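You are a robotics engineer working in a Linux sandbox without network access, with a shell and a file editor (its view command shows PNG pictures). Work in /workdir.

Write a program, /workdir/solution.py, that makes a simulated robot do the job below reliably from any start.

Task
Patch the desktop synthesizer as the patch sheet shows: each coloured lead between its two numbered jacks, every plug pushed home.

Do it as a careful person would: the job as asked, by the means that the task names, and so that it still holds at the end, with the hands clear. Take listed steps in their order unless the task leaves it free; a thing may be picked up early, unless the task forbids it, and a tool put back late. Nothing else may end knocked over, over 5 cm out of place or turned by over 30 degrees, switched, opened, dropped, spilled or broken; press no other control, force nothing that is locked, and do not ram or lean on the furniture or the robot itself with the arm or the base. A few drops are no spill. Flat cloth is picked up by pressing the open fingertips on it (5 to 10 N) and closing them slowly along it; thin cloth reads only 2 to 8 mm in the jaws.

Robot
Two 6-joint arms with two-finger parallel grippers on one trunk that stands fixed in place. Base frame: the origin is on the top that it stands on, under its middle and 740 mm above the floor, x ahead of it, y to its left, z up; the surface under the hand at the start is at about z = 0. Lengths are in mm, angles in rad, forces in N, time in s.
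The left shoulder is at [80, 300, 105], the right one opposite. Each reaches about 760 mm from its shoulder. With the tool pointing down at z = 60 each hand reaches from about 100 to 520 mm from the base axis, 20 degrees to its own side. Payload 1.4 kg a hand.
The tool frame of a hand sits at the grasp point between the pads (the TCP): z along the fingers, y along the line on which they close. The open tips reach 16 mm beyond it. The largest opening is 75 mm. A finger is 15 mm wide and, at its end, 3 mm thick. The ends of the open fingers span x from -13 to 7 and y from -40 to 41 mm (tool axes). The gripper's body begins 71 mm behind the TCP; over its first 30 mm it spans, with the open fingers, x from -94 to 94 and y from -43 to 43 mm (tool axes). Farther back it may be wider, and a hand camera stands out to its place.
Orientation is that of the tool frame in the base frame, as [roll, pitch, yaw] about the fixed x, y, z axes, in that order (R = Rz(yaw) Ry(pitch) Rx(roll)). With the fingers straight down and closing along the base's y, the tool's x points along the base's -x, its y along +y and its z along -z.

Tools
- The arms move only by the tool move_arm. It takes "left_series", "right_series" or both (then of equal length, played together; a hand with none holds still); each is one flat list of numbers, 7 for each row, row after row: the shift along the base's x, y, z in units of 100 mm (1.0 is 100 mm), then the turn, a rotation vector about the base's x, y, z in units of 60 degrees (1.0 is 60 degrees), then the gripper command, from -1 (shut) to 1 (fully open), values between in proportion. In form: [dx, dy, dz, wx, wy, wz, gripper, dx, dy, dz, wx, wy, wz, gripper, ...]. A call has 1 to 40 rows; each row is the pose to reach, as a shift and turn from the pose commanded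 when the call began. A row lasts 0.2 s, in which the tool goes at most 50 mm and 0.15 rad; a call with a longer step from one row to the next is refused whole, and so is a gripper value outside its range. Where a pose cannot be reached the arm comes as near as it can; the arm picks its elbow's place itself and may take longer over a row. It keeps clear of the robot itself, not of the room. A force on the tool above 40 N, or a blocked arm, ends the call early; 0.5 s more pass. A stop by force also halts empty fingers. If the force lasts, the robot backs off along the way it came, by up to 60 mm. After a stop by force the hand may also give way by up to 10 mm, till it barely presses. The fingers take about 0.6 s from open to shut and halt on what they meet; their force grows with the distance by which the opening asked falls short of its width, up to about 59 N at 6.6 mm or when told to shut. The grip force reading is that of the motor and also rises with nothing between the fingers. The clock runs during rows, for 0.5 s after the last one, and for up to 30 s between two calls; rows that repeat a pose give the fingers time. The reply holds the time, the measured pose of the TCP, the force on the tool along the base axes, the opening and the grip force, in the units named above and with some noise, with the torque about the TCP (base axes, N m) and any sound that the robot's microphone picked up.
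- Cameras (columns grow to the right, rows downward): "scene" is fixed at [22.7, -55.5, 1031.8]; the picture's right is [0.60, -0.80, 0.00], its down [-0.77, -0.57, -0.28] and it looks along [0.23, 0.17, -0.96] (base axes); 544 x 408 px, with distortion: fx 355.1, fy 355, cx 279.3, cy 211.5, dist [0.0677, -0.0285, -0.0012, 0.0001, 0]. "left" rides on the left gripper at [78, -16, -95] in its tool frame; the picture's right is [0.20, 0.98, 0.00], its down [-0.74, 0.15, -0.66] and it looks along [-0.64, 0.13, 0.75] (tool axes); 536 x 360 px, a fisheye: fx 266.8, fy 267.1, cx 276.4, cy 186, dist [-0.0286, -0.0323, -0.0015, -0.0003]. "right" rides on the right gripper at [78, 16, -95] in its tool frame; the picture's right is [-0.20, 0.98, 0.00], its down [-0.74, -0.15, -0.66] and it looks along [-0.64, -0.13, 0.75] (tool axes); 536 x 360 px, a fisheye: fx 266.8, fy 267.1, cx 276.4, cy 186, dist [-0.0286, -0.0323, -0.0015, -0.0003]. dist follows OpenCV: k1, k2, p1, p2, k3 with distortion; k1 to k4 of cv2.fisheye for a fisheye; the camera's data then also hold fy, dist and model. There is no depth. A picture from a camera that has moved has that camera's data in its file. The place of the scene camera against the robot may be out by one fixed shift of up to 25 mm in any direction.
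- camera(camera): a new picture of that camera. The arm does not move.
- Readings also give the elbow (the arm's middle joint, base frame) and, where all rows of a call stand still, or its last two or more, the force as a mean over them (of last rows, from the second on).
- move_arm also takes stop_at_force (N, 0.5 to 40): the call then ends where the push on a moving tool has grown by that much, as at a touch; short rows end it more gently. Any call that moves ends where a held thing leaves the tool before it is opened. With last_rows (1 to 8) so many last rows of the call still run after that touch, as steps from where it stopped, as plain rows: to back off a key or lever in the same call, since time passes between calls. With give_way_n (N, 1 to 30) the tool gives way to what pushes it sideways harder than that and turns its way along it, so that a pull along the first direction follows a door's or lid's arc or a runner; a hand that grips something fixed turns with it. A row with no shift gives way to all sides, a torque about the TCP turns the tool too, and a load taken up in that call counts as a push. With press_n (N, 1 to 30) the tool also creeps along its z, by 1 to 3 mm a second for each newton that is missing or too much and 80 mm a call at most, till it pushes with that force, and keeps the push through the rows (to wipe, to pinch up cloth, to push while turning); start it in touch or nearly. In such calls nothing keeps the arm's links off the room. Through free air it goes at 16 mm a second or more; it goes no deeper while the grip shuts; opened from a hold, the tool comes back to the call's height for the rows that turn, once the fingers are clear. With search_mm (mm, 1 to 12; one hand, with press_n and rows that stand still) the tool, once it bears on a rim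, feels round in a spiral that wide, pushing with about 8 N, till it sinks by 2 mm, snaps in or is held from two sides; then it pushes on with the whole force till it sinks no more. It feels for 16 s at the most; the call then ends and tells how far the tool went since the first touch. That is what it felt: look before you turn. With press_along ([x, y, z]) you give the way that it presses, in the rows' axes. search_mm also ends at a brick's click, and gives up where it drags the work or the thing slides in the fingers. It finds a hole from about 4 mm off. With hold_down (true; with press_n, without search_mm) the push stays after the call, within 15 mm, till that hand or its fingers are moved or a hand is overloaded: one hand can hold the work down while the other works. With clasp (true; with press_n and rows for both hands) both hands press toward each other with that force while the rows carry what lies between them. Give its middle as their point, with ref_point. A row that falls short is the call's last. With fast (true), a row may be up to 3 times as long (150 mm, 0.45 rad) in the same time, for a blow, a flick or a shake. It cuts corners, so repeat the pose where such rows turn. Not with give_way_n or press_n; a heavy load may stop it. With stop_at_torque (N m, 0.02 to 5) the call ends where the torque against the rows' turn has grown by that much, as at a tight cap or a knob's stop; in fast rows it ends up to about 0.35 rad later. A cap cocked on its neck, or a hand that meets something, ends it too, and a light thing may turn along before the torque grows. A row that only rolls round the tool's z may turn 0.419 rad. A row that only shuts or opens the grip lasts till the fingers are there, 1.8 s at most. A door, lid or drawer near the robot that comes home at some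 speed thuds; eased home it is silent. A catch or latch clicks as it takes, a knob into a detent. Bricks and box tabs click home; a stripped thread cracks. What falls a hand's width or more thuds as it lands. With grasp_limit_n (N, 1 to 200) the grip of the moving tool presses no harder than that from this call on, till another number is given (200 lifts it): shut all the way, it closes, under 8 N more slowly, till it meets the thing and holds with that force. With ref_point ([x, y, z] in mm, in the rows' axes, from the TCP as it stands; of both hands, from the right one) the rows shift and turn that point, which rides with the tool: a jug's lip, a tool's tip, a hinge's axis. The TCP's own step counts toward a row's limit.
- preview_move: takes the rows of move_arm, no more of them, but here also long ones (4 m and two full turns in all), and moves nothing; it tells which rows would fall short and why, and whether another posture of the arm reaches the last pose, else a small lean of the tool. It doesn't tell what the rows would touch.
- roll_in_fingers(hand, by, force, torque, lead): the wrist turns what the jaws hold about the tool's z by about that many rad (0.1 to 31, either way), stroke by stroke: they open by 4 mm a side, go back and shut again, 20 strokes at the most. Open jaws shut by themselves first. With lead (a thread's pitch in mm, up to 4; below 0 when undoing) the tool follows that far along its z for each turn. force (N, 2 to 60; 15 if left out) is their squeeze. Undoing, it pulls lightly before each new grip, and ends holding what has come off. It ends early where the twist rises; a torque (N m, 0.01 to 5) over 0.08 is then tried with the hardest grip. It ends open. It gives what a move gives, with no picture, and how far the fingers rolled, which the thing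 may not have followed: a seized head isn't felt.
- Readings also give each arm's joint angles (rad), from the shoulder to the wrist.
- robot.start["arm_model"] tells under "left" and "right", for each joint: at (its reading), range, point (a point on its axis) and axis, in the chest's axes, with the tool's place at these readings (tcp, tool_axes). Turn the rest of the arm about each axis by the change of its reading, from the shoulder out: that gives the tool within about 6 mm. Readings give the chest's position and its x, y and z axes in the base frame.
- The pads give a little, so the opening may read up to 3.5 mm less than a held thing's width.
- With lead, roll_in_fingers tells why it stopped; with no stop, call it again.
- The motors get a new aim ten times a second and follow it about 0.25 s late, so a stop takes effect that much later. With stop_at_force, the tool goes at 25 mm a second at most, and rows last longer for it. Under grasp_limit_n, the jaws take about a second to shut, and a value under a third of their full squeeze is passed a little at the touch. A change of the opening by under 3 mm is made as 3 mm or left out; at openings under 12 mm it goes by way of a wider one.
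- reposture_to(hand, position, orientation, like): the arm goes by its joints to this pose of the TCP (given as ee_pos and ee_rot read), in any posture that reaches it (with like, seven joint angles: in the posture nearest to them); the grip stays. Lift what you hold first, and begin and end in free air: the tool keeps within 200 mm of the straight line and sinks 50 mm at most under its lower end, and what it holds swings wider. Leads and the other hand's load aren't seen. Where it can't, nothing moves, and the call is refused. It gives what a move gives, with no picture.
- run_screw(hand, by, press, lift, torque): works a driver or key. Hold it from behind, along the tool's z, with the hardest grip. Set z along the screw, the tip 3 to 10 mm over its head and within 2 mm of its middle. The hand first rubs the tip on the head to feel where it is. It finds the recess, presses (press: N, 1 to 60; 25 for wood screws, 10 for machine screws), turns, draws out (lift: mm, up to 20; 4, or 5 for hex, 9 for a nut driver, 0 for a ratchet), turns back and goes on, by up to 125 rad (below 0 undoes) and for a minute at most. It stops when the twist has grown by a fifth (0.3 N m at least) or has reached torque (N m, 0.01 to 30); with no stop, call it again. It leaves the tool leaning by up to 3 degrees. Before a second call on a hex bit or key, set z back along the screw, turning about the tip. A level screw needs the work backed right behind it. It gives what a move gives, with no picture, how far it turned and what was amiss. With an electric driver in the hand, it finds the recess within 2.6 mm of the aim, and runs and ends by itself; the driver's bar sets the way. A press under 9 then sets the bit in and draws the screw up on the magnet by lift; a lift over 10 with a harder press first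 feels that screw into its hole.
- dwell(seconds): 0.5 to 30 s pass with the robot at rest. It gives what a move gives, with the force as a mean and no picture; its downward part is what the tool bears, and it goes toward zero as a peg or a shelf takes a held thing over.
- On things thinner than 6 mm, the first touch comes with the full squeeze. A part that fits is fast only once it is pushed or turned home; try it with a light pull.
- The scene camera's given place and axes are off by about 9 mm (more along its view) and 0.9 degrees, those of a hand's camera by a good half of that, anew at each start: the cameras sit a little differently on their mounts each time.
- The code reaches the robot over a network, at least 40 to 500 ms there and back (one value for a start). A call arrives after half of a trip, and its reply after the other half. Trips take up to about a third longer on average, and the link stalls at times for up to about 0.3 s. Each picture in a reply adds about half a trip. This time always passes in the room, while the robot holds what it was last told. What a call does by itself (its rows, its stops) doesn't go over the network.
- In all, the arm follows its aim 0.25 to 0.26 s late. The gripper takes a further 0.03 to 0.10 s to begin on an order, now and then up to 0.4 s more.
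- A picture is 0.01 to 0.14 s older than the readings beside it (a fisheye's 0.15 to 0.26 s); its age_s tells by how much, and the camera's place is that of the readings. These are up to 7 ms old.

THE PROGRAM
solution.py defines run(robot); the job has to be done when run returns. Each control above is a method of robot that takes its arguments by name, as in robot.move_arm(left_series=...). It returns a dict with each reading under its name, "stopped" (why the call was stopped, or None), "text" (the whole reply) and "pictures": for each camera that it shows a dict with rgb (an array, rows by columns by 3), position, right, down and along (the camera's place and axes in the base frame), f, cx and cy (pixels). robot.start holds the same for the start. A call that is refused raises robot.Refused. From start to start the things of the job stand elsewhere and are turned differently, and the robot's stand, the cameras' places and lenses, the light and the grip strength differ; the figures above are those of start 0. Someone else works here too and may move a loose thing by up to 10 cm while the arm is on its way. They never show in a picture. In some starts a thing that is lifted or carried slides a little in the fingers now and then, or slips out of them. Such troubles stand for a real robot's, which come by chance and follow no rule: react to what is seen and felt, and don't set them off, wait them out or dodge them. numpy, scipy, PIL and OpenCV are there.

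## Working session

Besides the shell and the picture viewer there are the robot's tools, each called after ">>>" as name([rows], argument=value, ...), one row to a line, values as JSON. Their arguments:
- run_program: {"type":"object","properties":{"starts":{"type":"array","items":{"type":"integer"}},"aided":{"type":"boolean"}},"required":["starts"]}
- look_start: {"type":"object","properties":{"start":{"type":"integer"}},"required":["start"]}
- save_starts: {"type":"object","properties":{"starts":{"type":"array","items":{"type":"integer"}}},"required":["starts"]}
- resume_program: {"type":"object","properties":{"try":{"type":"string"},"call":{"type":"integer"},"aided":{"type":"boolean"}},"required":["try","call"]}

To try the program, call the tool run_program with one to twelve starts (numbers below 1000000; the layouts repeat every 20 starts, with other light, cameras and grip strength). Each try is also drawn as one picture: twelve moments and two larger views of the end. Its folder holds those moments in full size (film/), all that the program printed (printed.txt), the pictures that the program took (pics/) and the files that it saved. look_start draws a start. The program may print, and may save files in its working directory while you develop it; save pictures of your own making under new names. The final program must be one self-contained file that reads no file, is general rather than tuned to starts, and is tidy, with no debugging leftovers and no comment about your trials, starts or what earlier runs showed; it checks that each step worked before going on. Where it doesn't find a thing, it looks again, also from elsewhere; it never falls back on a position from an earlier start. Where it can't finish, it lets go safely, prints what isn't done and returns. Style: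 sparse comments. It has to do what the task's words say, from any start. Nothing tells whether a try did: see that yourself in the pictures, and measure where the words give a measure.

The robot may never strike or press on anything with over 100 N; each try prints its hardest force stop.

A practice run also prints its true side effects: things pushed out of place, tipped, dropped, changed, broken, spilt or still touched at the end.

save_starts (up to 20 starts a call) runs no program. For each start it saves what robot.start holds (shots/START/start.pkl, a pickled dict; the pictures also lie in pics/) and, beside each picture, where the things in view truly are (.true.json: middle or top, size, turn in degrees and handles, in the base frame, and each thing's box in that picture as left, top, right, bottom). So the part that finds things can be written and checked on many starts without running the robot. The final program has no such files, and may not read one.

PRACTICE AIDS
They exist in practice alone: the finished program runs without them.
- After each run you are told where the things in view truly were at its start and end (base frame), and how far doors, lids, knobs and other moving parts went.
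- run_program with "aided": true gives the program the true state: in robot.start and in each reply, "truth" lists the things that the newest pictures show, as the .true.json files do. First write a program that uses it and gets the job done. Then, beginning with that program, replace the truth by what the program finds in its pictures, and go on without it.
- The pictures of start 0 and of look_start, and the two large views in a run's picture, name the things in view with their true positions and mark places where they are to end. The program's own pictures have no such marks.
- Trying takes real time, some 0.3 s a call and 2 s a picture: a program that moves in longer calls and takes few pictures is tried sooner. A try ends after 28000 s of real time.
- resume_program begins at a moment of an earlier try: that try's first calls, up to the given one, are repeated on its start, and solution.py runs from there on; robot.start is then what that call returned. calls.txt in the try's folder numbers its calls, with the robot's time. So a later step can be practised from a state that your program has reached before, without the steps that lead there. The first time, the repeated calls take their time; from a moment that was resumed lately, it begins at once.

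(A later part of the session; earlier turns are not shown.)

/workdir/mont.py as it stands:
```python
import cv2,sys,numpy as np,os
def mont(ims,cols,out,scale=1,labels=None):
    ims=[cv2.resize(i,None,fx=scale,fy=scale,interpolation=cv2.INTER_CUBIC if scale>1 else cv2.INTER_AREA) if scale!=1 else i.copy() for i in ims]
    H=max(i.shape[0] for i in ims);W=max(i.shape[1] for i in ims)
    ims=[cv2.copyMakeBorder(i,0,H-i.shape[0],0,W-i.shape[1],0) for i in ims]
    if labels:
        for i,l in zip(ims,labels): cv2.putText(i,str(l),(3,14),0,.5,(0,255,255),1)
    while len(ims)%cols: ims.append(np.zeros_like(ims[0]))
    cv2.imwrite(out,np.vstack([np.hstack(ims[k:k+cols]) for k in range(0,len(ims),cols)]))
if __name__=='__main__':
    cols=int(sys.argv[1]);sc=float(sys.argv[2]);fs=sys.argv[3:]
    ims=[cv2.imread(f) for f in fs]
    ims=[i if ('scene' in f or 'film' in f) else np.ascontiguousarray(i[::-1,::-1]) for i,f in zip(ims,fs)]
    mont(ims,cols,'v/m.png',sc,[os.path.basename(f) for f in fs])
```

```bash
cd /workdir && cat dbg.py && cat s3.py && cat off.py && cat pk.py && cat build.py && nproc && free -g
```

```text
import numpy as np, pickle, cv2, os, time
np.set_printoptions(precision=1,suppress=True,linewidth=200)
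N=[0]; CALL=[0]; T=[0.]; ON=os.path.basename(os.getcwd())!='workdir'; LAST={}
def fmt(a): return ' '.join(f'{x:.2f}' if isinstance(x,(float,np.floating)) else str(x) for x in a)
def log(*a):
    s=f'[{T[0]:.1f}] '+fmt(a)
    if ON: open('log.txt','a').write(s+'\n')
    else: print(s)
FAILS=[0]; CAP=(6,1100)
def over(): return FAILS[0]>=CAP[0] or T[0]>CAP[1]
def say(*a): log(*a); print(f'[{T[0]:.0f}]',fmt(a)[:70]); FAILS[0]+=a[0]=='SETBACK'
def move(arm,r):
    T[0]=r['t']
    extra=[l for l in r['text'].split('\n') if not any(l.startswith(k) for k in ('t:','left_','right_','chest','left joints','right joints'))]
    log('   mv',arm.side[0],arm.pose[:3,3],'lag',np.degrees(arm.aim-arm.q),'F',arm.force,'w',arm.width,*extra)
def truth(r):
    t=r.get('truth') or []; t=t['things'] if isinstance(t,dict) else t
    return [(x['name'].split()[0],x['centre'],x.get('tilt'),x.get('yaw')) for x in t if 'plug' in x['name']]
def picture(arm,view,pic,tag,reply={}):
    view.n=N[0]; N[0]+=1; log('   pic',view.n,arm.side[0],tag)
    if ON:
        os.makedirs('d',exist_ok=True)
        pickle.dump(dict(pic=pic,q=view.q,pose=view.pose,side=arm.side,tag=tag,tool=arm.pose,mount=arm.mount,offsets=arm.offsets,panel=arm.panel,white=arm.white,t=T[0],truth=truth(reply),width=arm.width),open(f'd/{view.n:03d}.pkl','wb'))
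def mark(view,P,col=(0,255,0),pix=False):
    if ON: pickle.dump((view.n,np.asarray(P).reshape(-1,2) if pix else view.project(np.asarray(P,float).reshape(-1,3)),col),open('marks.pkl','ab'))
def dump(name,obj):
    if ON: pickle.dump(obj,open(name+'.pkl','wb'))
def scene(robot,tag=''):
    r=robot.camera(camera='scene'); n=N[0]; N[0]+=1; log('   pic',n,'s',tag)
    pickle.dump(dict(pic=r['pictures']['scene'],side='scene',tag=tag,t=T[0]),open(f'd/{n:03d}.pkl','wb'))
    if r.get('truth'):
        t=r['truth']; t=t['things'] if isinstance(t,dict) else t
        log('   truth',[(x['name'][:3],x['centre'],x.get('tilt')) for x in t if 'plug' in x['name']])
# one line per attempt
import re,glob,sys
nums=lambda s:[float(x) for x in s.split()]
sel=sys.argv[2:]
for rd in sorted(glob.glob(f'/workdir/runs/{sys.argv[1]}'),key=lambda r:int(r.split('start')[1])):
    cur='';pic=0
    for l in open(rd+'/log.txt'):
        if m:=re.search(r'pic (\d+)',l): pic=int(m[1])
        if m:=re.search(r'PICK \S+ \d+ \[(.*?)\] (\S+) (\S+)',l): cur='#%d P(%.0f,%.0f,%.0f|%s,%s)'%(pic,*nums(m[1]),m[2],m[3])
        if m:=re.search(r'grasp \[(.*)\]',l): g=' g%.0f/%.0f/%.0f'%tuple(nums(m[1]))
        if m:=re.search(r'shut \[(.*?)\] (\S+)',l): cur+=g+' d%.0f w%.1f'%(nums(m[1])[2],float(m[2]))
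        if m:=re.search(r'stance \[(.*)\]',l): cur+=' y%.0f'%nums(m[1])[0]
        if m:=re.search(r'moved\? (\S+)',l): cur+=' M'
        if m:=re.search(r'held slant (\S+).*trust (\S+)',l):
            if float(m[2])<0.8: cur+=f' s{float(m[1]):.0f}@{m[2][1:]}'
        if m:=re.search(r'landed \S+ \d+ \[(.*?)\].*\] (\S+)',l): cur+=' L(%.0f,%.0f,%.0f)%.1f'%(*nums(m[1]),float(m[2]))
        if m:=re.search(r'arc \[(.*?)\] depth (\S+) stand \[(.*?)\]',l): cur+=' a(%.0f,%.0f|%.0f|%.1f)'%(*nums(m[1])[:2],float(m[2]),nums(m[3])[0])
        if m:=re.search(r'push (\d+) \[(.*?)\]',l): p=f' F{m[1]}z{nums(m[2])[2]:.0f}'; cur=re.sub(r' F\d+z-?\d+$','',cur)+p
        if m:=re.search(r'(stuck|proud) (\d\S+) (\S+)',l): cur+=f' {m[1]}{m[2]},{float(m[3]):.0f}'
        if 'stopped' in l and ' mv ' in l: cur+=' STOP('+('left' if 'left the' in l else 'force' if 'force on' in l else 'block')+')'
        if ' IN ' in l or 'SETBACK' in l:
            w=l.split(); ok=' IN ' in l and w[-1]=='True'; clean=ok and cur.count('L(')==1 and 'stuck' not in cur and 'STOP' not in cur
            if not sel or w[3] in sel or ('bad' in sel and not clean) or ('fail' in sel and not ok): print(rd.split('start')[1],w[2][:3],w[3],cur,'' if ok else '!! '+' '.join(w[4:])[:22])
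            cur=''
from src import *
import pickle,glob,re
import dbg
dbg.log=lambda *a:None
ST=pickle.load(open('/workdir/shots/0/start.pkl','rb'))
def load(run,tags=None,side=None):
    out=[]; lag={}; last={}
    for l in open(f'/workdir/runs/{run}/log.txt'):
        m=re.search(r'mv (.) .*?lag \[(.*?)\]',l)
        if m: last[m[1]]=np.array(m[2].split(),float)
        m=re.search(r'pic (\d+) (.) ?(.*)',l)
        if m and m[2]!='s' and (tags is None or m[3].strip() in tags) and (side is None or side[0]==m[2]):
            d=pickle.load(open(f'/workdir/runs/{run}/d/{int(m[1]):03d}.pkl','rb')); v=View(d['pic'],d['q'],d['pose'],d.get('white',np.ones(3))); v.d=d; v.n=int(m[1]); v.lag=last.get(m[2]); out.append(v)
    return out
def arm(side):
    class R: start=ST; camera=lambda camera: ST
    a=Arm(R,side,dict(ST)); a.look(); return a
def panel_of(run):
    P=Panel(); V=load(run,['cal','find'],'left'); T=[(v,P.search(v)) for v in V]; P.learn(*zip(*[(v,r[0]) for v,r in T if r])); return P
# pk.py RUN cols scale [crop=..] [nomark] start:idx,idx,a-b ...
import sys,subprocess,pickle,glob,numpy as np,cv2
from mont import mont
run=sys.argv[1]; cols=int(sys.argv[2]); sc=float(sys.argv[3]); sel=sys.argv[4:]
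crop=[list(map(int,a[5:].split(','))) for a in sel if a.startswith('crop=')]; nomark='nomark' in sel
ims=[];lab=[]
for a in [a for a in sel if ':' in a]:
    st,idx=a.split(':'); rd=f'runs/{run}_start{st}'; M={}
    try:
        f=open(rd+'/marks.pkl','rb')
        while True:
            n,p,c=pickle.load(f); M.setdefault(n,[]).append((p,c))
    except Exception: pass
    for i in [j for t in idx.split(',') for j in (range(int(t.split('-')[0]),int(t.split('-')[1])+1) if '-' in t else [int(t)])]:
        d=pickle.load(open(f'{rd}/d/{i:03d}.pkl','rb')); im=np.ascontiguousarray(d['pic']['rgb'][:,:,::-1]); H,W=im.shape[:2]; hand=d['side']!='scene'
        if hand: im=np.ascontiguousarray(im[::-1,::-1])
        x0,y0,x1,y1=crop[0] if crop and hand else (0,0,W,H) if hand else (120,60,460,330)
        k=sc if hand or not crop else sc*(crop[0][3]-crop[0][1])/270
        im=cv2.resize(im[y0:y1,x0:x1],None,fx=k,fy=k,interpolation=cv2.INTER_CUBIC if k>1 else cv2.INTER_AREA)
        for p,c in ([] if nomark else M.get(i,[])):
            if len(p)>30 and 'all' not in sel: continue
            for u,v in p:
                if np.isfinite(u+v) and abs(u)+abs(v)<5000: cv2.circle(im,(int(((W-1-u-x0+.5)*sc-.5)*16),int(((H-1-v-y0+.5)*sc-.5)*16)),24,c[::-1],-1,cv2.LINE_AA,4)
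        ims.append(im);lab.append(f"{st}:{i} {d['tag']}")
mont(ims,cols,'v/m.png',1,lab)
import sys,re
parts=['p1_core.py','p2_vision.py',sys.argv[2] if len(sys.argv)>2 else 'p3_job.py']
s=''.join(open(p).read() for p in parts)
if len(sys.argv)>1 and sys.argv[1]=='final':
    s='\n'.join(l for l in s.split('\n') if not l.rstrip().endswith('#D'))
    s=re.sub(r"\.look\('[^']*'\)",'.look()',s).replace("look(self, tag='')",'look(self)').replace('Refused as why:','Refused:')
    assert 'dbg' not in s
open('solution.py','w').write(s); open('src.py','w').write(s); compile(s,'s','exec'); print(len(s.split('\n')),'lines')
2
               total        used        free      shared  buff/cache   available
Mem:               3           0           3           0           0           3
Swap:              0           0           0
```

```bash
cd /workdir && python s3.py '018*'
```

```text
0 blu 12 #17 P(27,224,-39|0,1) g73/12/0 d1 w12.6 y-16 L(0,-0,-1)0.8 a(5,-2|7|0.9) a(-3,0|11|1.0) F13z15 
0 blu 13 #26 P(-60,240,-25|-42,8) g70/4/1 d-4 w12.6 y-16 L(-2,0,1)0.4 a(8,-3|7|1.0) a(1,-0|12|1.0) F13z14 
0 ora 7 #36 P(28,-265,-40|-1,1) g69/0/0 d-1 w12.6 y16 L(3,-0,-2)0.8 a(-2,-0|12|1.0) F18z13 
0 ora 14 #44 P(-49,-221,-37|20,7) g81/-12/0 d-3 w12.6 y16 L(0,-0,-1)0.2 a(13,4|7|0.8) a(3,1|9|1.0) F18z18 
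0 gre 10 #54 P(26,283,-39|0,5) g69/0/0 d-1 w12.6 y-8 L(0,0,-2)0.6 a(-1,0|10|1.0) F18z16 
0 gre 5 #62 P(-62,297,-38|-57,4) g69/8/0 d7 w12.2 y-24 L(-2,0,-0)0.8 a(-4,1|8|1.0) a(-3,1|16|1.0) F13z23 
0 pur 15 #72 P(18,-334,-24|0,-3) g69/0/0 d-3 w12.6 y16 L(2,-0,-2)0.3 a(-2,-0|9|1.0) F28z9 
0 pur 3 #80 P(-54,-269,-32|50,3) g69/-8/0 d0 w12.6 y16 L(1,-3,6)6.5 L(-0,0,-2)1.4 a(10,3|5|1.0) a(-7,-2|9|1.0) F18z15 
0 yel 9 #92 P(27,342,-39|-1,0) g69/0/0 d-0 w12.6 y-8 L(2,1,-2)0.5 a(-2,1|10|1.0) F13z15 
0 yel 11 #100 P(-64,342,-34|-55,-3) g65/0/0 d-1 w12.6 M s64@.78 y-16 L(-1,0,-1)0.7 a(10,-3|5|0.7) a(4,-1|6|1.0) a(-7,2|17|1.0) F13z16 
0 whi 8 #111 P(32,-411,-42|2,3) g69/0/0 d-4 w12.6 y8 !! the panel is not where
0 whi 8 #117 P(23,-416,-37|13,24) g60/0/0 d-4 w12.6 y8 !! the panel is not where
0 whi 8 #123 P(20,-423,-38|-1,9) g58/0/0 d-4 w12.6 y8 !! the panel is not where
0 whi 8 #129 P(8,-424,-37|10,26) g62/0/0 d-4 w12.6 y8 !! the panel is not where
0 whi 16 #135 P(-3,-429,-36|9,23) g61/0/0 d-4 w12.6 y16 M s63@.78 L(3,-0,-3)0.8 a(12,4|5|0.7) a(-3,-1|11|1.0) F18z15 
0 red 1 #145 P(25,402,-37|0,-1) g69/0/0 d1 w12.6 M s68@.78 y8 !! the panel is not where
0 red 1 #151 P(22,405,-37|-12,3) g65/0/0 d4 w12.6 y8 !! the panel is not where
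2 blu 12 #16 P(24,224,-39|1,3) g73/12/0 d2 w12.8 y-16 L(2,0,-2)0.5 a(-5,1|9|1.0) F18z14 
2 blu 13 #24 P(-62,240,-30|-41,6) g77/8/0 d-6 w12.8 M y-16 L(1,-0,-1)0.2 a(2,-1|8|1.0) F23z14 
2 ora 7 #33 P(29,-264,-41|0,3) g69/-4/0 d-2 w12.8 y16 L(2,-0,-1)0.4 a(-2,-1|11|1.0) F13z15 
2 ora 14 #41 P(-46,-220,-42|11,38) g61/-4/0 d-5 w12.8 y16 L(-21,-20,-16)33.0 L(-0,1,-1)1.2 a(-11,-12|16|0.2) F28z5 stuck0.56,0 y8 proud0.40,23 y8 proud0.28,22 !! False
2 ora 14 #55 P(-83,-112,-34|41,7) !! its plug is not where 
2 ora 14 #63 P(-88,-121,-22|4,5) g101/16/3 d-4 w12.5 y16 L(3,1,12)12.9 L(2,-0,-1)0.5 a(12,4|7|0.9) a(2,1|10|1.0) F28z28 stuck0.95,20 y8 proud1.00,14 F13z17 
2 gre 10 #78 P(20,283,-39|0,-8) g69/0/0 d3 w12.5 M y-8 L(-1,0,-0)0.6 a(-13,6|10|0.3) F28z4 stuck0.02,19 M y-8 L(-33,12,-15)37.6 L(-0,0,-3)2.1 L(-1,-1,-1)1.8 L(-1,-2,-1)2.1 L(3,-0,1)3.3 !! the pin did not find t
2 gre 10 #99 P(14,282,-37|-15,0) g65/0/0 d-2 w12.8 y-8 L(2,1,-2)1.1 a(10,-2|3|0.9) a(5,-0|3|1.0) a(-8,2|9|1.0) F13z16 
2 gre 5 #109 P(-71,271,-38|-47,25) g62/0/0 d-3 w12.8 y-24 L(-2,2,-2)3.0 !! the panel is not where
2 gre 5 #119 P(-70,277,-34|-19,8) g65/0/0 d-7 w12.5 y-24 !! the panel is not where
2 gre 5 #126 P(-67,276,-32|-4,17) g60/0/0 d-4 w12.8 y-24 !! the panel is not where
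2 gre 5 #133 P(-70,271,-38|-3,5) g65/0/0 d-2 w12.8 y-24 !! the panel is not where
3 blu 12 #17 P(25,224,-38|2,3) g73/12/0 d0 w12.6 y-16 L(0,-0,-2)0.8 a(10,-3|4|0.8) a(-8,3|9|1.0) F18z15 
3 blu 13 #26 P(-57,243,-31|-35,8) g70/0/0 d-4 w12.6 y-16 L(-2,0,-0)0.9 a(0,-1|9|1.0) F23z11 
3 ora 7 #35 P(28,-264,-39|-1,2) g69/0/0 d-0 w12.6 y8 L(2,-0,-1)0.6 a(-3,-1|10|1.0) F13z15 
3 ora 14 #43 P(-49,-221,-35|13,23) g66/-8/1 d-5 w12.6 M s62@.74 y16 L(0,-1,-2)1.8 L(0,0,-3)1.4 a(-12,-7|11|0.3) F28z6 stuck0.45,0 M y16 L(0,-2,-5)4.3 L(-0,0,-2)1.3 a(-11,-8|12|0.3) F28z5 stuck0.46,9 y16 L(2,1,4)5.2 L(1,0,-1)0.3 a(-5,-5|8|0.6) a(0,-1|13|0.8) F28z4 stuck0.61,7 y0 proud0.00,10 !! False
3 ora 14 #76 P(-56,-71,7|-24,33) g50/-8/4 d-2 w0.0 !! the grasp missed
3 ora 14 #79 P(-85,-92,-40|-32,34) g80/-28/5 d-3 w12.6 y16 L(-0,0,-1)0.2 a(1,0|9|0.9) F18z17 
3 gre 10 #88 P(24,283,-37|0,2) g65/0/0 d-2 w12.6 y-16 L(0,0,-1)0.6 a(-2,0|8|1.0) F18z15 
3 gre 5 #96 P(-60,299,-36|-49,2) g69/4/0 d2 w12.6 y-24 L(-2,1,-0)0.8 a(9,-4|3|1.0) a(6,-3|3|1.0) a(-24,16|16|0.1) stuck0.07,0 y-24 proud0.04,11 !! False
3 gre 5 #111 P(-2,-5,5|-12,13) g76/16/8 d5 w2.9 !! the grasp missed
3 gre 5 #117 P(-24,-5,4|-22,4) g93/-4/10 d39 w0.0 !! the grasp missed
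3 gre 5 #123 P(-20,-7,-1|-26,30) STOP(force) g61/12/10 d11 w0.0 !! the grasp missed
3 pur 15 #127 P(27,-337,-38|0,2) g69/0/0 d-0 w12.6 y8 L(2,-0,-2)0.2 a(-4,-1|8|0.9) F13z16 
3 pur 3 #135 P(-52,-271,-32|49,6) g69/-4/0 d0 w12.6 y16 L(0,-0,6)5.9 L(-1,-0,-2)1.9 L(-1,-0,-3)2.4 L(-9,-1,2)3.7 L(2,-2,7)7.5 !! the pin did not find t
3 pur 3 #150 P(-8,-281,-39|-113,10) g65/0/0 d1 w12.6 M s64@.79 y16 L(0,0,-1)0.3 a(16,5|6|0.7) a(5,2|6|0.9) a(2,1|6|0.9) a(-2,-0|10|0.7) F28z24 stuck0.80,22 y8 proud0.97,27 F28z31 y8 proud1.00,25 F28z33 !! False
3 pur 3  y8 proud1.00,14 y8 proud1.00,16 !! False
3 pur 3  y8 proud1.00,24 F23z33 STOP(force) 
3 yel 9 #173 P(27,343,-41|-1,-1) g65/0/0 d-2 w12.6 y-16 L(1,0,-1)0.4 a(-3,1|9|1.0) F18z17 
3 yel 11 #181 P(-52,338,-36|-57,0) g65/0/0 d-1 w12.6 y-16 L(0,0,-1)0.4 a(5,-2|6|0.9) a(-2,1|11|1.0) F18z14 
4 blu 12 #15 P(28,224,-38|0,1) g73/12/0 d3 w12.6 y-8 L(0,-0,-1)0.5 a(1,-0|6|1.0) a(-2,1|10|1.0) F23z14 
4 blu 13 #24 P(-51,242,-36|-37,38) g60/0/0 d-5 w12.6 M s58@.72 y-16 L(-20,7,-15)25.8 L(-1,-1,-0)0.8 a(9,-2|3|0.9) a(5,-1|3|1.0) a(-7,4|13|1.0) F28z7 stuck0.50,10 y0 proud0.00,0 !! False
4 blu 13 #41 P(-64,-77,4|3,6) g89/0/5 d-2 w12.9 y-16 L(-0,-0,0)0.7 a(11,-4|8|0.8) a(6,-2|8|0.7) a(-11,3|12|0.9) F13z10 
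4 ora 7 #52 P(30,-264,-42|0,4) g73/-8/0 d-2 w12.6 y16 L(2,-0,-2)0.7 a(-2,-1|12|1.0) F13z15 
4 ora 14 #60 P(-49,-223,-36|18,7) g64/0/0 d-5 w12.6 y16 L(-0,-2,-10)7.1 L(-1,0,-0)0.4 a(15,3|7|0.9) a(-9,-7|12|0.3) F13z26 STOP(force) stuck0.68,11 y8 proud0.39,22 y8 proud0.50,22 !! False
4 ora 14  y8 proud0.00,0 !! False
4 ora 14 #77 P(-81,-110,-36|23,33) g85/32/6 d-3 w12.9 y16 L(-1,0,-0)0.2 a(14,4|9|0.9) F28z32 stuck0.91,27 y8 proud1.00,31 y8 proud1.00,27 F28z35 !! False
4 ora 14  y8 proud1.00,14 F23z11 
4 gre 10 #93 P(27,284,-38|2,-4) g69/-8/0 d2 w12.9 y-8 L(2,1,-2)0.7 a(-4,1|8|1.0) F13z18 
4 gre 5 #101 P(-60,297,-37|-52,0) g69/4/0 d5 w12.3 y-24 !! the panel is not where
4 gre 5 #109 P(2,263,-37|107,0) g65/0/0 d-0 w12.9 y-24 L(-8,4,3)2.8 L(-5,4,3)1.9 L(-5,5,3)3.9 L(-5,2,3)1.0 a(-9,8|14|0.4) F28z5 stuck0.39,0 M !! the plug sits badly in
4 gre 5 #125 P(-27,307,-39|59,6) g65/0/0 d-0 w12.6 y-24 L(-9,4,4)3.5 L(-8,5,2)4.4 L(-8,4,2)4.3 L(-8,2,2)3.3 L(-7,3,3)3.0 !! the pin did not find t
4 gre 5 #140 P(-31,308,-37|10,-1) g65/-4/0 d1 w12.9 y-24 L(-9,4,3)3.7 L(-7,5,2)4.3 L(-7,5,2)4.0 !! the panel is not where
4 pur 15 #154 P(27,-337,-39|0,1) g73/-4/0 d-3 w12.6 y16 L(1,-0,-1)0.1 a(-2,-0|11|1.0) F18z16 
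4 pur 3 #162 P(-53,-269,-33|48,4) g73/-4/0 d-6 w12.6 y24 L(-2,-1,1)0.2 a(11,4|5|0.7) a(9,3|6|0.7) a(-12,-6|12|0.6) F18z14 
5 blu 12 #18 P(24,224,-39|2,2) g73/12/0 d1 w12.7 y-16 L(0,0,-2)0.6 a(-4,1|9|1.0) F23z11 
5 blu 13 #26 P(-60,239,-29|-40,6) g71/0/0 d-5 w12.7 y-16 L(2,-0,6)6.4 L(1,-0,-2)0.9 a(0,-1|11|1.0) F18z12 
5 ora 7 #37 P(27,-264,-40|0,0) g73/0/0 d-0 w12.7 y8 L(1,-0,-1)0.5 a(-2,-0|10|1.0) F13z16 
5 ora 14 #45 P(-48,-222,-38|17,7) g82/-8/1 d-5 w12.7 M s83@.77 y16 L(0,0,-1)0.1 a(8,3|9|1.0) F28z29 stuck1.00,20 y8 proud1.00,22 F18z22 
5 gre 10 #57 P(22,283,-37|2,0) g65/0/0 d-0 w12.7 y-16 L(0,0,-1)0.7 a(3,-1|4|0.9) a(-4,2|10|0.9) F23z14 
5 gre 5 #66 P(-61,295,-38|-59,30) g62/0/0 d-5 w12.7 y-24 !! the panel is not where
5 gre 5 #74 P(-64,302,-34|-19,5) g65/0/0 d-4 w12.8 y-24 !! the panel is not where
5 gre 5 #82 P(-58,309,-39|12,-3) g65/0/0 d-1 w12.7 y-24 !! the panel is not where
5 gre 5 #90 P(-51,290,-39|7,-4) g65/0/0 d-0 w12.7 y-24 !! the panel is not where
5 pur 15 #99 P(28,-338,-41|0,1) g73/0/0 d-1 w12.8 y16 L(-0,-0,-1)0.7 a(-2,-0|11|1.0) F18z14 
5 pur 3 #107 P(-51,-265,-33|48,3) g73/-4/0 d-6 w12.8 y16 L(4,-2,6)8.5 L(2,0,-3)1.5 L(1,0,-4)2.4 L(4,-5,6)8.9 L(3,-0,3)4.4 !! the pin did not find t
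5 pur 3 #122 P(-30,-235,-28|-138,-5) !! its plug lies out of r
8 blu 12 #19 P(26,224,-38|0,0) g69/12/0 d1 w12.9 y-16 L(0,-0,-2)0.8 a(3,-1|7|0.8) a(-4,1|14|0.9) F23z7 
8 blu 13 #28 P(-55,243,-29|-32,8) g68/8/0 d-0 w12.6 y-16 L(-3,2,4)2.0 L(-2,0,0)0.6 a(-2,-1|12|1.0) F18z12 
8 ora 7 #39 P(26,-265,-38|-1,1) g65/0/0 d-1 w12.6 y16 L(1,-2,1)2.6 L(2,-0,-2)0.6 a(-2,-0|12|1.0) F18z14 
8 ora 14 #49 P(-47,-220,-36|13,32) g67/-4/1 d-4 w12.6 y16 L(-6,-6,-9)12.5 L(-0,2,-1)1.5 L(-0,1,-1)1.4 a(3,1|9|1.0) F28z28 stuck0.94,21 y8 proud1.00,21 F23z18 
8 gre 10 #65 P(26,283,-38|0,0) g65/0/0 d-1 w12.6 y-16 L(2,-0,-2)0.3 a(-3,1|10|1.0) F18z14 
8 gre 5 #73 P(-62,298,-34|-52,0) g69/4/0 d1 w12.6 y-24 L(-2,3,3)2.6 L(-3,2,3)1.4 a(-10,8|16|0.3) F28z3 stuck0.46,0 M y-32 L(-25,22,-18)37.4 L(-6,7,-6)10.9 L(-7,7,2)6.5 L(-5,3,3)1.8 a(-7,9|19|0.4) F28z2 stuck0.31,0 y-80 M s55@.57 !! the panel is not where
8 gre 5 #101 P(-36,301,-39|135,3) g65/0/0 d1 w12.6 y-32 M !! the plug sits badly in
8 gre 5 #106 P(36,295,-36|102,9) g65/0/0 d6 w12.9 M y-32 M L(1,-2,8)7.0 L(-2,-1,2)1.8 L(2,2,1)3.5 L(-0,2,2)2.4 L(1,3,0)3.3 !! the pin did not find t
8 gre 5 #121 P(52,268,-37|96,-2) g65/0/0 d-0 w12.9 y-32 L(2,-1,-2)0.4 a(10,-7|6|0.9) a(5,-3|7|0.6) STOP(force) a(0,1|1|0.6) a(-6,3|10|0.6) F28z1 stuck0.07,0 M s-7@.60 y-32 M s-8@.42 M s-8@.02 L(-12,7,-12)18.3 M s-22@.43 L(-8,4,-15)16.7 M s-7@.63 L(-10,6,-17)19.6 M s-8@.67 L(-13,4,-11)16.8 M s-21@.78 L(-5,3,-16)14.6 !! the pin did not find t
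8 pur 15 #148 P(-36,-324,-41|1,15) g61/0/0 d4 w12.9 y16 L(-2,-3,-5)5.6 L(1,1,-2)0.5 a(2,1|7|0.9) a(0,0|11|1.0) F28z29 stuck0.96,20 y0 proud1.00,13 F18z13 
8 pur 3 #162 P(28,-335,-35|69,1) g65/0/0 d-3 w12.6 M s65@.69 y16 M y16 M L(-10,-14,-4)17.6 M L(-11,-8,-10)15.9 M L(-1,0,4)1.8 M L(3,3,24)18.7 L(0,6,1)6.3 !! the pin did not find t
8 pur 3 #178 P(34,-336,-40|13,2) g65/0/0 d-1 w12.9 y16 M s64@.74 M s64@.54 L(3,0,-2)0.6 a(15,5|8|0.4) F28z23 stuck0.50,29 y8 proud0.10,11 !! False
10 blu 12 #16 P(29,223,-41|0,2) g73/8/1 d-2 w12.9 y-16 L(0,0,-1)0.6 a(8,-2|7|0.8) a(4,-1|8|1.0) F28z26 stuck1.00,22 y-16 proud1.00,21 F18z21 
10 blu 13 #28 P(-55,242,-32|-35,5) g81/8/1 d-7 w12.5 y-24 M L(1,-1,5)5.7 L(1,-0,-2)1.1 a(2,-1|13|1.0) F18z13 
10 ora 7 #39 P(29,-264,-42|0,3) g69/0/0 d-0 w12.9 y8 L(2,-0,-1)0.5 a(-5,-1|11|1.0) F18z11 
10 ora 14 #47 P(-51,-217,-36|23,4) g89/-20/2 d-3 w12.9 M s92@.77 y8 L(2,0,-1)0.1 a(3,1|8|1.0) F18z14 
10 gre 10 #56 P(24,283,-40|0,-10) g69/0/0 d1 w12.5 y-16 L(0,0,-1)0.5 a(-3,0|10|1.0) F18z17 
10 gre 5 #64 P(-60,298,-37|-53,0) g69/0/0 d5 w12.1 y-24 !! the panel is not where
10 gre 5 #72 P(-14,297,-38|126,4) !! its plug lies out of r
10 gre 5 #74 P(-13,296,-38|125,3) !! its plug lies out of r
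10 gre 5 #76 P(-22,295,-23|141,23) !! its plug lies out of r
10 pur 15 #79 P(16,-333,-24|0,-5) g69/0/0 d-2 w12.9 y8 L(2,-1,-2)0.8 a(-4,-1|9|1.0) F18z14 
10 pur 3 #87 P(-51,-274,-41|62,35) g60/0/0 d0 w12.5 M s57@.72 y16 M y16 L(3,1,-2)0.4 a(14,5|6|0.8) a(7,2|6|1.0) a(-9,-3|8|0.9) a(-16,-6|11|1.0) F28z18 stuck0.98,19 y8 proud1.00,12 F18z13 
10 yel 9 #103 P(28,342,-40|-2,0) g69/0/0 d-3 w12.5 y-16 L(1,0,-1)0.6 a(-2,1|10|1.0) F18z15 
10 yel 11 #113 P(-57,347,-37|-58,5) g65/0/0 d-2 w12.5 y-16 L(-2,1,-0)1.1 a(4,-1|7|0.9) a(-1,1|12|1.0) F18z10 
10 whi 8 #123 P(29,-409,-40|3,1) g69/4/0 d1 w12.9 y8 !! the panel is not where
10 whi 8 #129 P(24,-415,-40|5,8) g65/4/0 d-2 w12.5 y8 M s28@.69 y8 M y0 !! the panel is not where
12 blu 12 #17 P(28,224,-39|0,1) g73/8/1 d-1 w12.6 y-16 L(0,0,-1)0.5 a(-0,-1|9|1.0) F23z13 
12 blu 13 #25 P(-55,244,-30|-33,6) g77/8/1 d-0 w12.8 y-16 L(1,-1,8)7.9 L(-0,0,-2)1.7 L(-1,1,-4)3.2 L(-9,1,4)0.9 a(-1,-0|12|1.0) F18z14 
12 ora 7 #40 P(26,-265,-38|-2,-1) g69/0/0 d-1 w12.6 y8 L(2,-1,-1)0.8 a(-3,-0|12|1.0) F18z13 
12 ora 14 #48 P(-50,-222,-34|14,25) g73/-8/0 d-4 w12.8 y8 L(-0,-0,-3)2.1 L(0,0,-1)0.3 a(4,1|10|1.0) F23z11 
12 gre 10 #59 P(28,283,-39|0,0) g73/0/0 d-2 w12.6 y-16 L(2,0,-2)0.4 a(-4,1|12|1.0) F18z14 
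12 gre 5 #67 P(-59,300,-33|-48,0) g69/0/0 d-2 w12.8 y-24 L(-2,0,3)1.7 L(-0,-0,-1)0.6 a(10,-5|7|0.9) a(5,-2|8|0.8) a(-7,4|12|0.4) F18z9 
12 pur 15 #80 P(28,-337,-41|0,3) g69/0/0 d-1 w12.6 y8 L(2,-0,-1)0.4 a(-3,-0|10|1.0) F18z13 
12 pur 3 #88 P(-49,-272,-38|50,4) g69/-8/0 d1 w12.6 y16 L(2,-0,7)7.4 L(1,0,-2)0.9 a(9,3|2|1.0) a(6,2|3|0.9) STOP(left) a(-24,-12|15|0.0) stuck0.00,0 y8 proud0.01,15 !! False
12 pur 3  !! its plug was not found
12 yel 9 #111 P(28,343,-39|-1,0) g73/0/0 d-1 w12.6 y-16 L(1,0,-1)0.4 a(-3,1|11|1.0) F13z19 
12 yel 11 #119 P(-63,343,-35|-56,4) g65/0/0 d-2 w12.8 y-16 L(0,1,-1)0.7 a(8,-3|6|0.9) a(-5,2|10|1.0) F13z15 
12 whi 8 #129 P(31,-411,-42|0,4) g69/4/0 d-1 w12.8 y8 !! the panel is not where
12 whi 8 #136 P(25,-418,-41|7,27) g58/0/0 d-2 w12.8 y8 !! the panel is not where
12 whi 8 #142 P(20,-418,-38|14,27) g59/0/0 d-5 w12.6 y8 !! the panel is not where
12 whi 8 #148 P(5,-428,-40|-3,12) g69/0/0 d-3 w12.8 y8 !! the panel is not where
12 whi 16 #154 P(-2,-433,-38|3,8) g65/4/0 d-3 w12.8 y8 L(-3,-1,1)0.9 a(-3,-0|11|0.7) F23z9 
12 red 1 #163 P(27,402,-37|-2,0) g73/0/0 d-2 w12.6 y-24 !! the panel is not where
```

```bash
cd /workdir && python sc.py '018*' 4 1.0 -1; ls runs | tail -10; cat sc.py
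```

```text
017_start13
017_start8
018_start0
018_start10
018_start12
018_start2
018_start3
018_start4
018_start5
018_start8
# sc.py RUN cols scale sel... : scene pictures, rectified to a top view (x up, y left)
import sys,pickle,glob,numpy as np,cv2
from mont import mont
run=sys.argv[1]; cols=int(sys.argv[2]); sc=float(sys.argv[3]); sel=sys.argv[4:]
ims=[];lab=[]
for rd in sorted(glob.glob(f'runs/{run}')):
    L=[(int(l.split()[2]),l.split()[-1]) for l in open(rd+'/log.txt') if '   pic ' in l and l.split()[3]=='s']
    if sel:
        out=[]
        for a in sel:
            if ':' in a: out+=L[slice(*[int(v) if v else None for v in a.split(':')])]
            elif a.lstrip('-').isdigit(): out.append(L[int(a)])
            else: out+=[x for x in L if x[1].startswith(a)]
        L=sorted(set(out))
    for i,tag in L:
        p=pickle.load(open(f'{rd}/d/{i:03d}.pkl','rb'))['pic']
        xs=np.arange(600,90,-1/sc); ys=np.arange(580,-540,-1/sc)
        P=np.stack([*np.meshgrid(xs,ys,indexing='ij'),np.full((len(xs),len(ys)),30.)],-1)-p['position']
        R=np.array([p['right'],p['down'],p['along']]); c=P@R.T; u=c[...,:2]/c[...,2:]; r2=(u**2).sum(-1,keepdims=True); k=p['dist']
        px=(u*(1+k[0]*r2+k[1]*r2**2)*[p['f'],p['fy']]+[p['cx'],p['cy']]).astype(np.float32)
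        ims.append(cv2.remap(np.ascontiguousarray(p['rgb'][:,:,::-1]),px,None,cv2.INTER_CUBIC)); lab.append(f"{rd.split('start')[1]}:{i} {tag}")
mont(ims,cols,'v/m.png',1,lab)
```

```bash
cd /workdir && python sc.py '018_start0' 3 0.6 ; python -c "
from PIL import Image; print(Image.open('/workdir/v/m.png').size)"; cp v/m.png v/a.png; ls runs/018_start0 runs/018_start0/film
```

```text
(2016, 1224)
runs/018_start0:
calls.txt
d
film
film.png
log.txt
marks.pkl
pics
printed.txt
solution.py

runs/018_start0/film:
00_0s.png
01_47s.png
02_100s.png
03_140s.png
04_193s.png
05_269s.png
06_399s.png
07_525s.png
08_612s.png
09_647s.png
10_746s.png
11_814s.png
```

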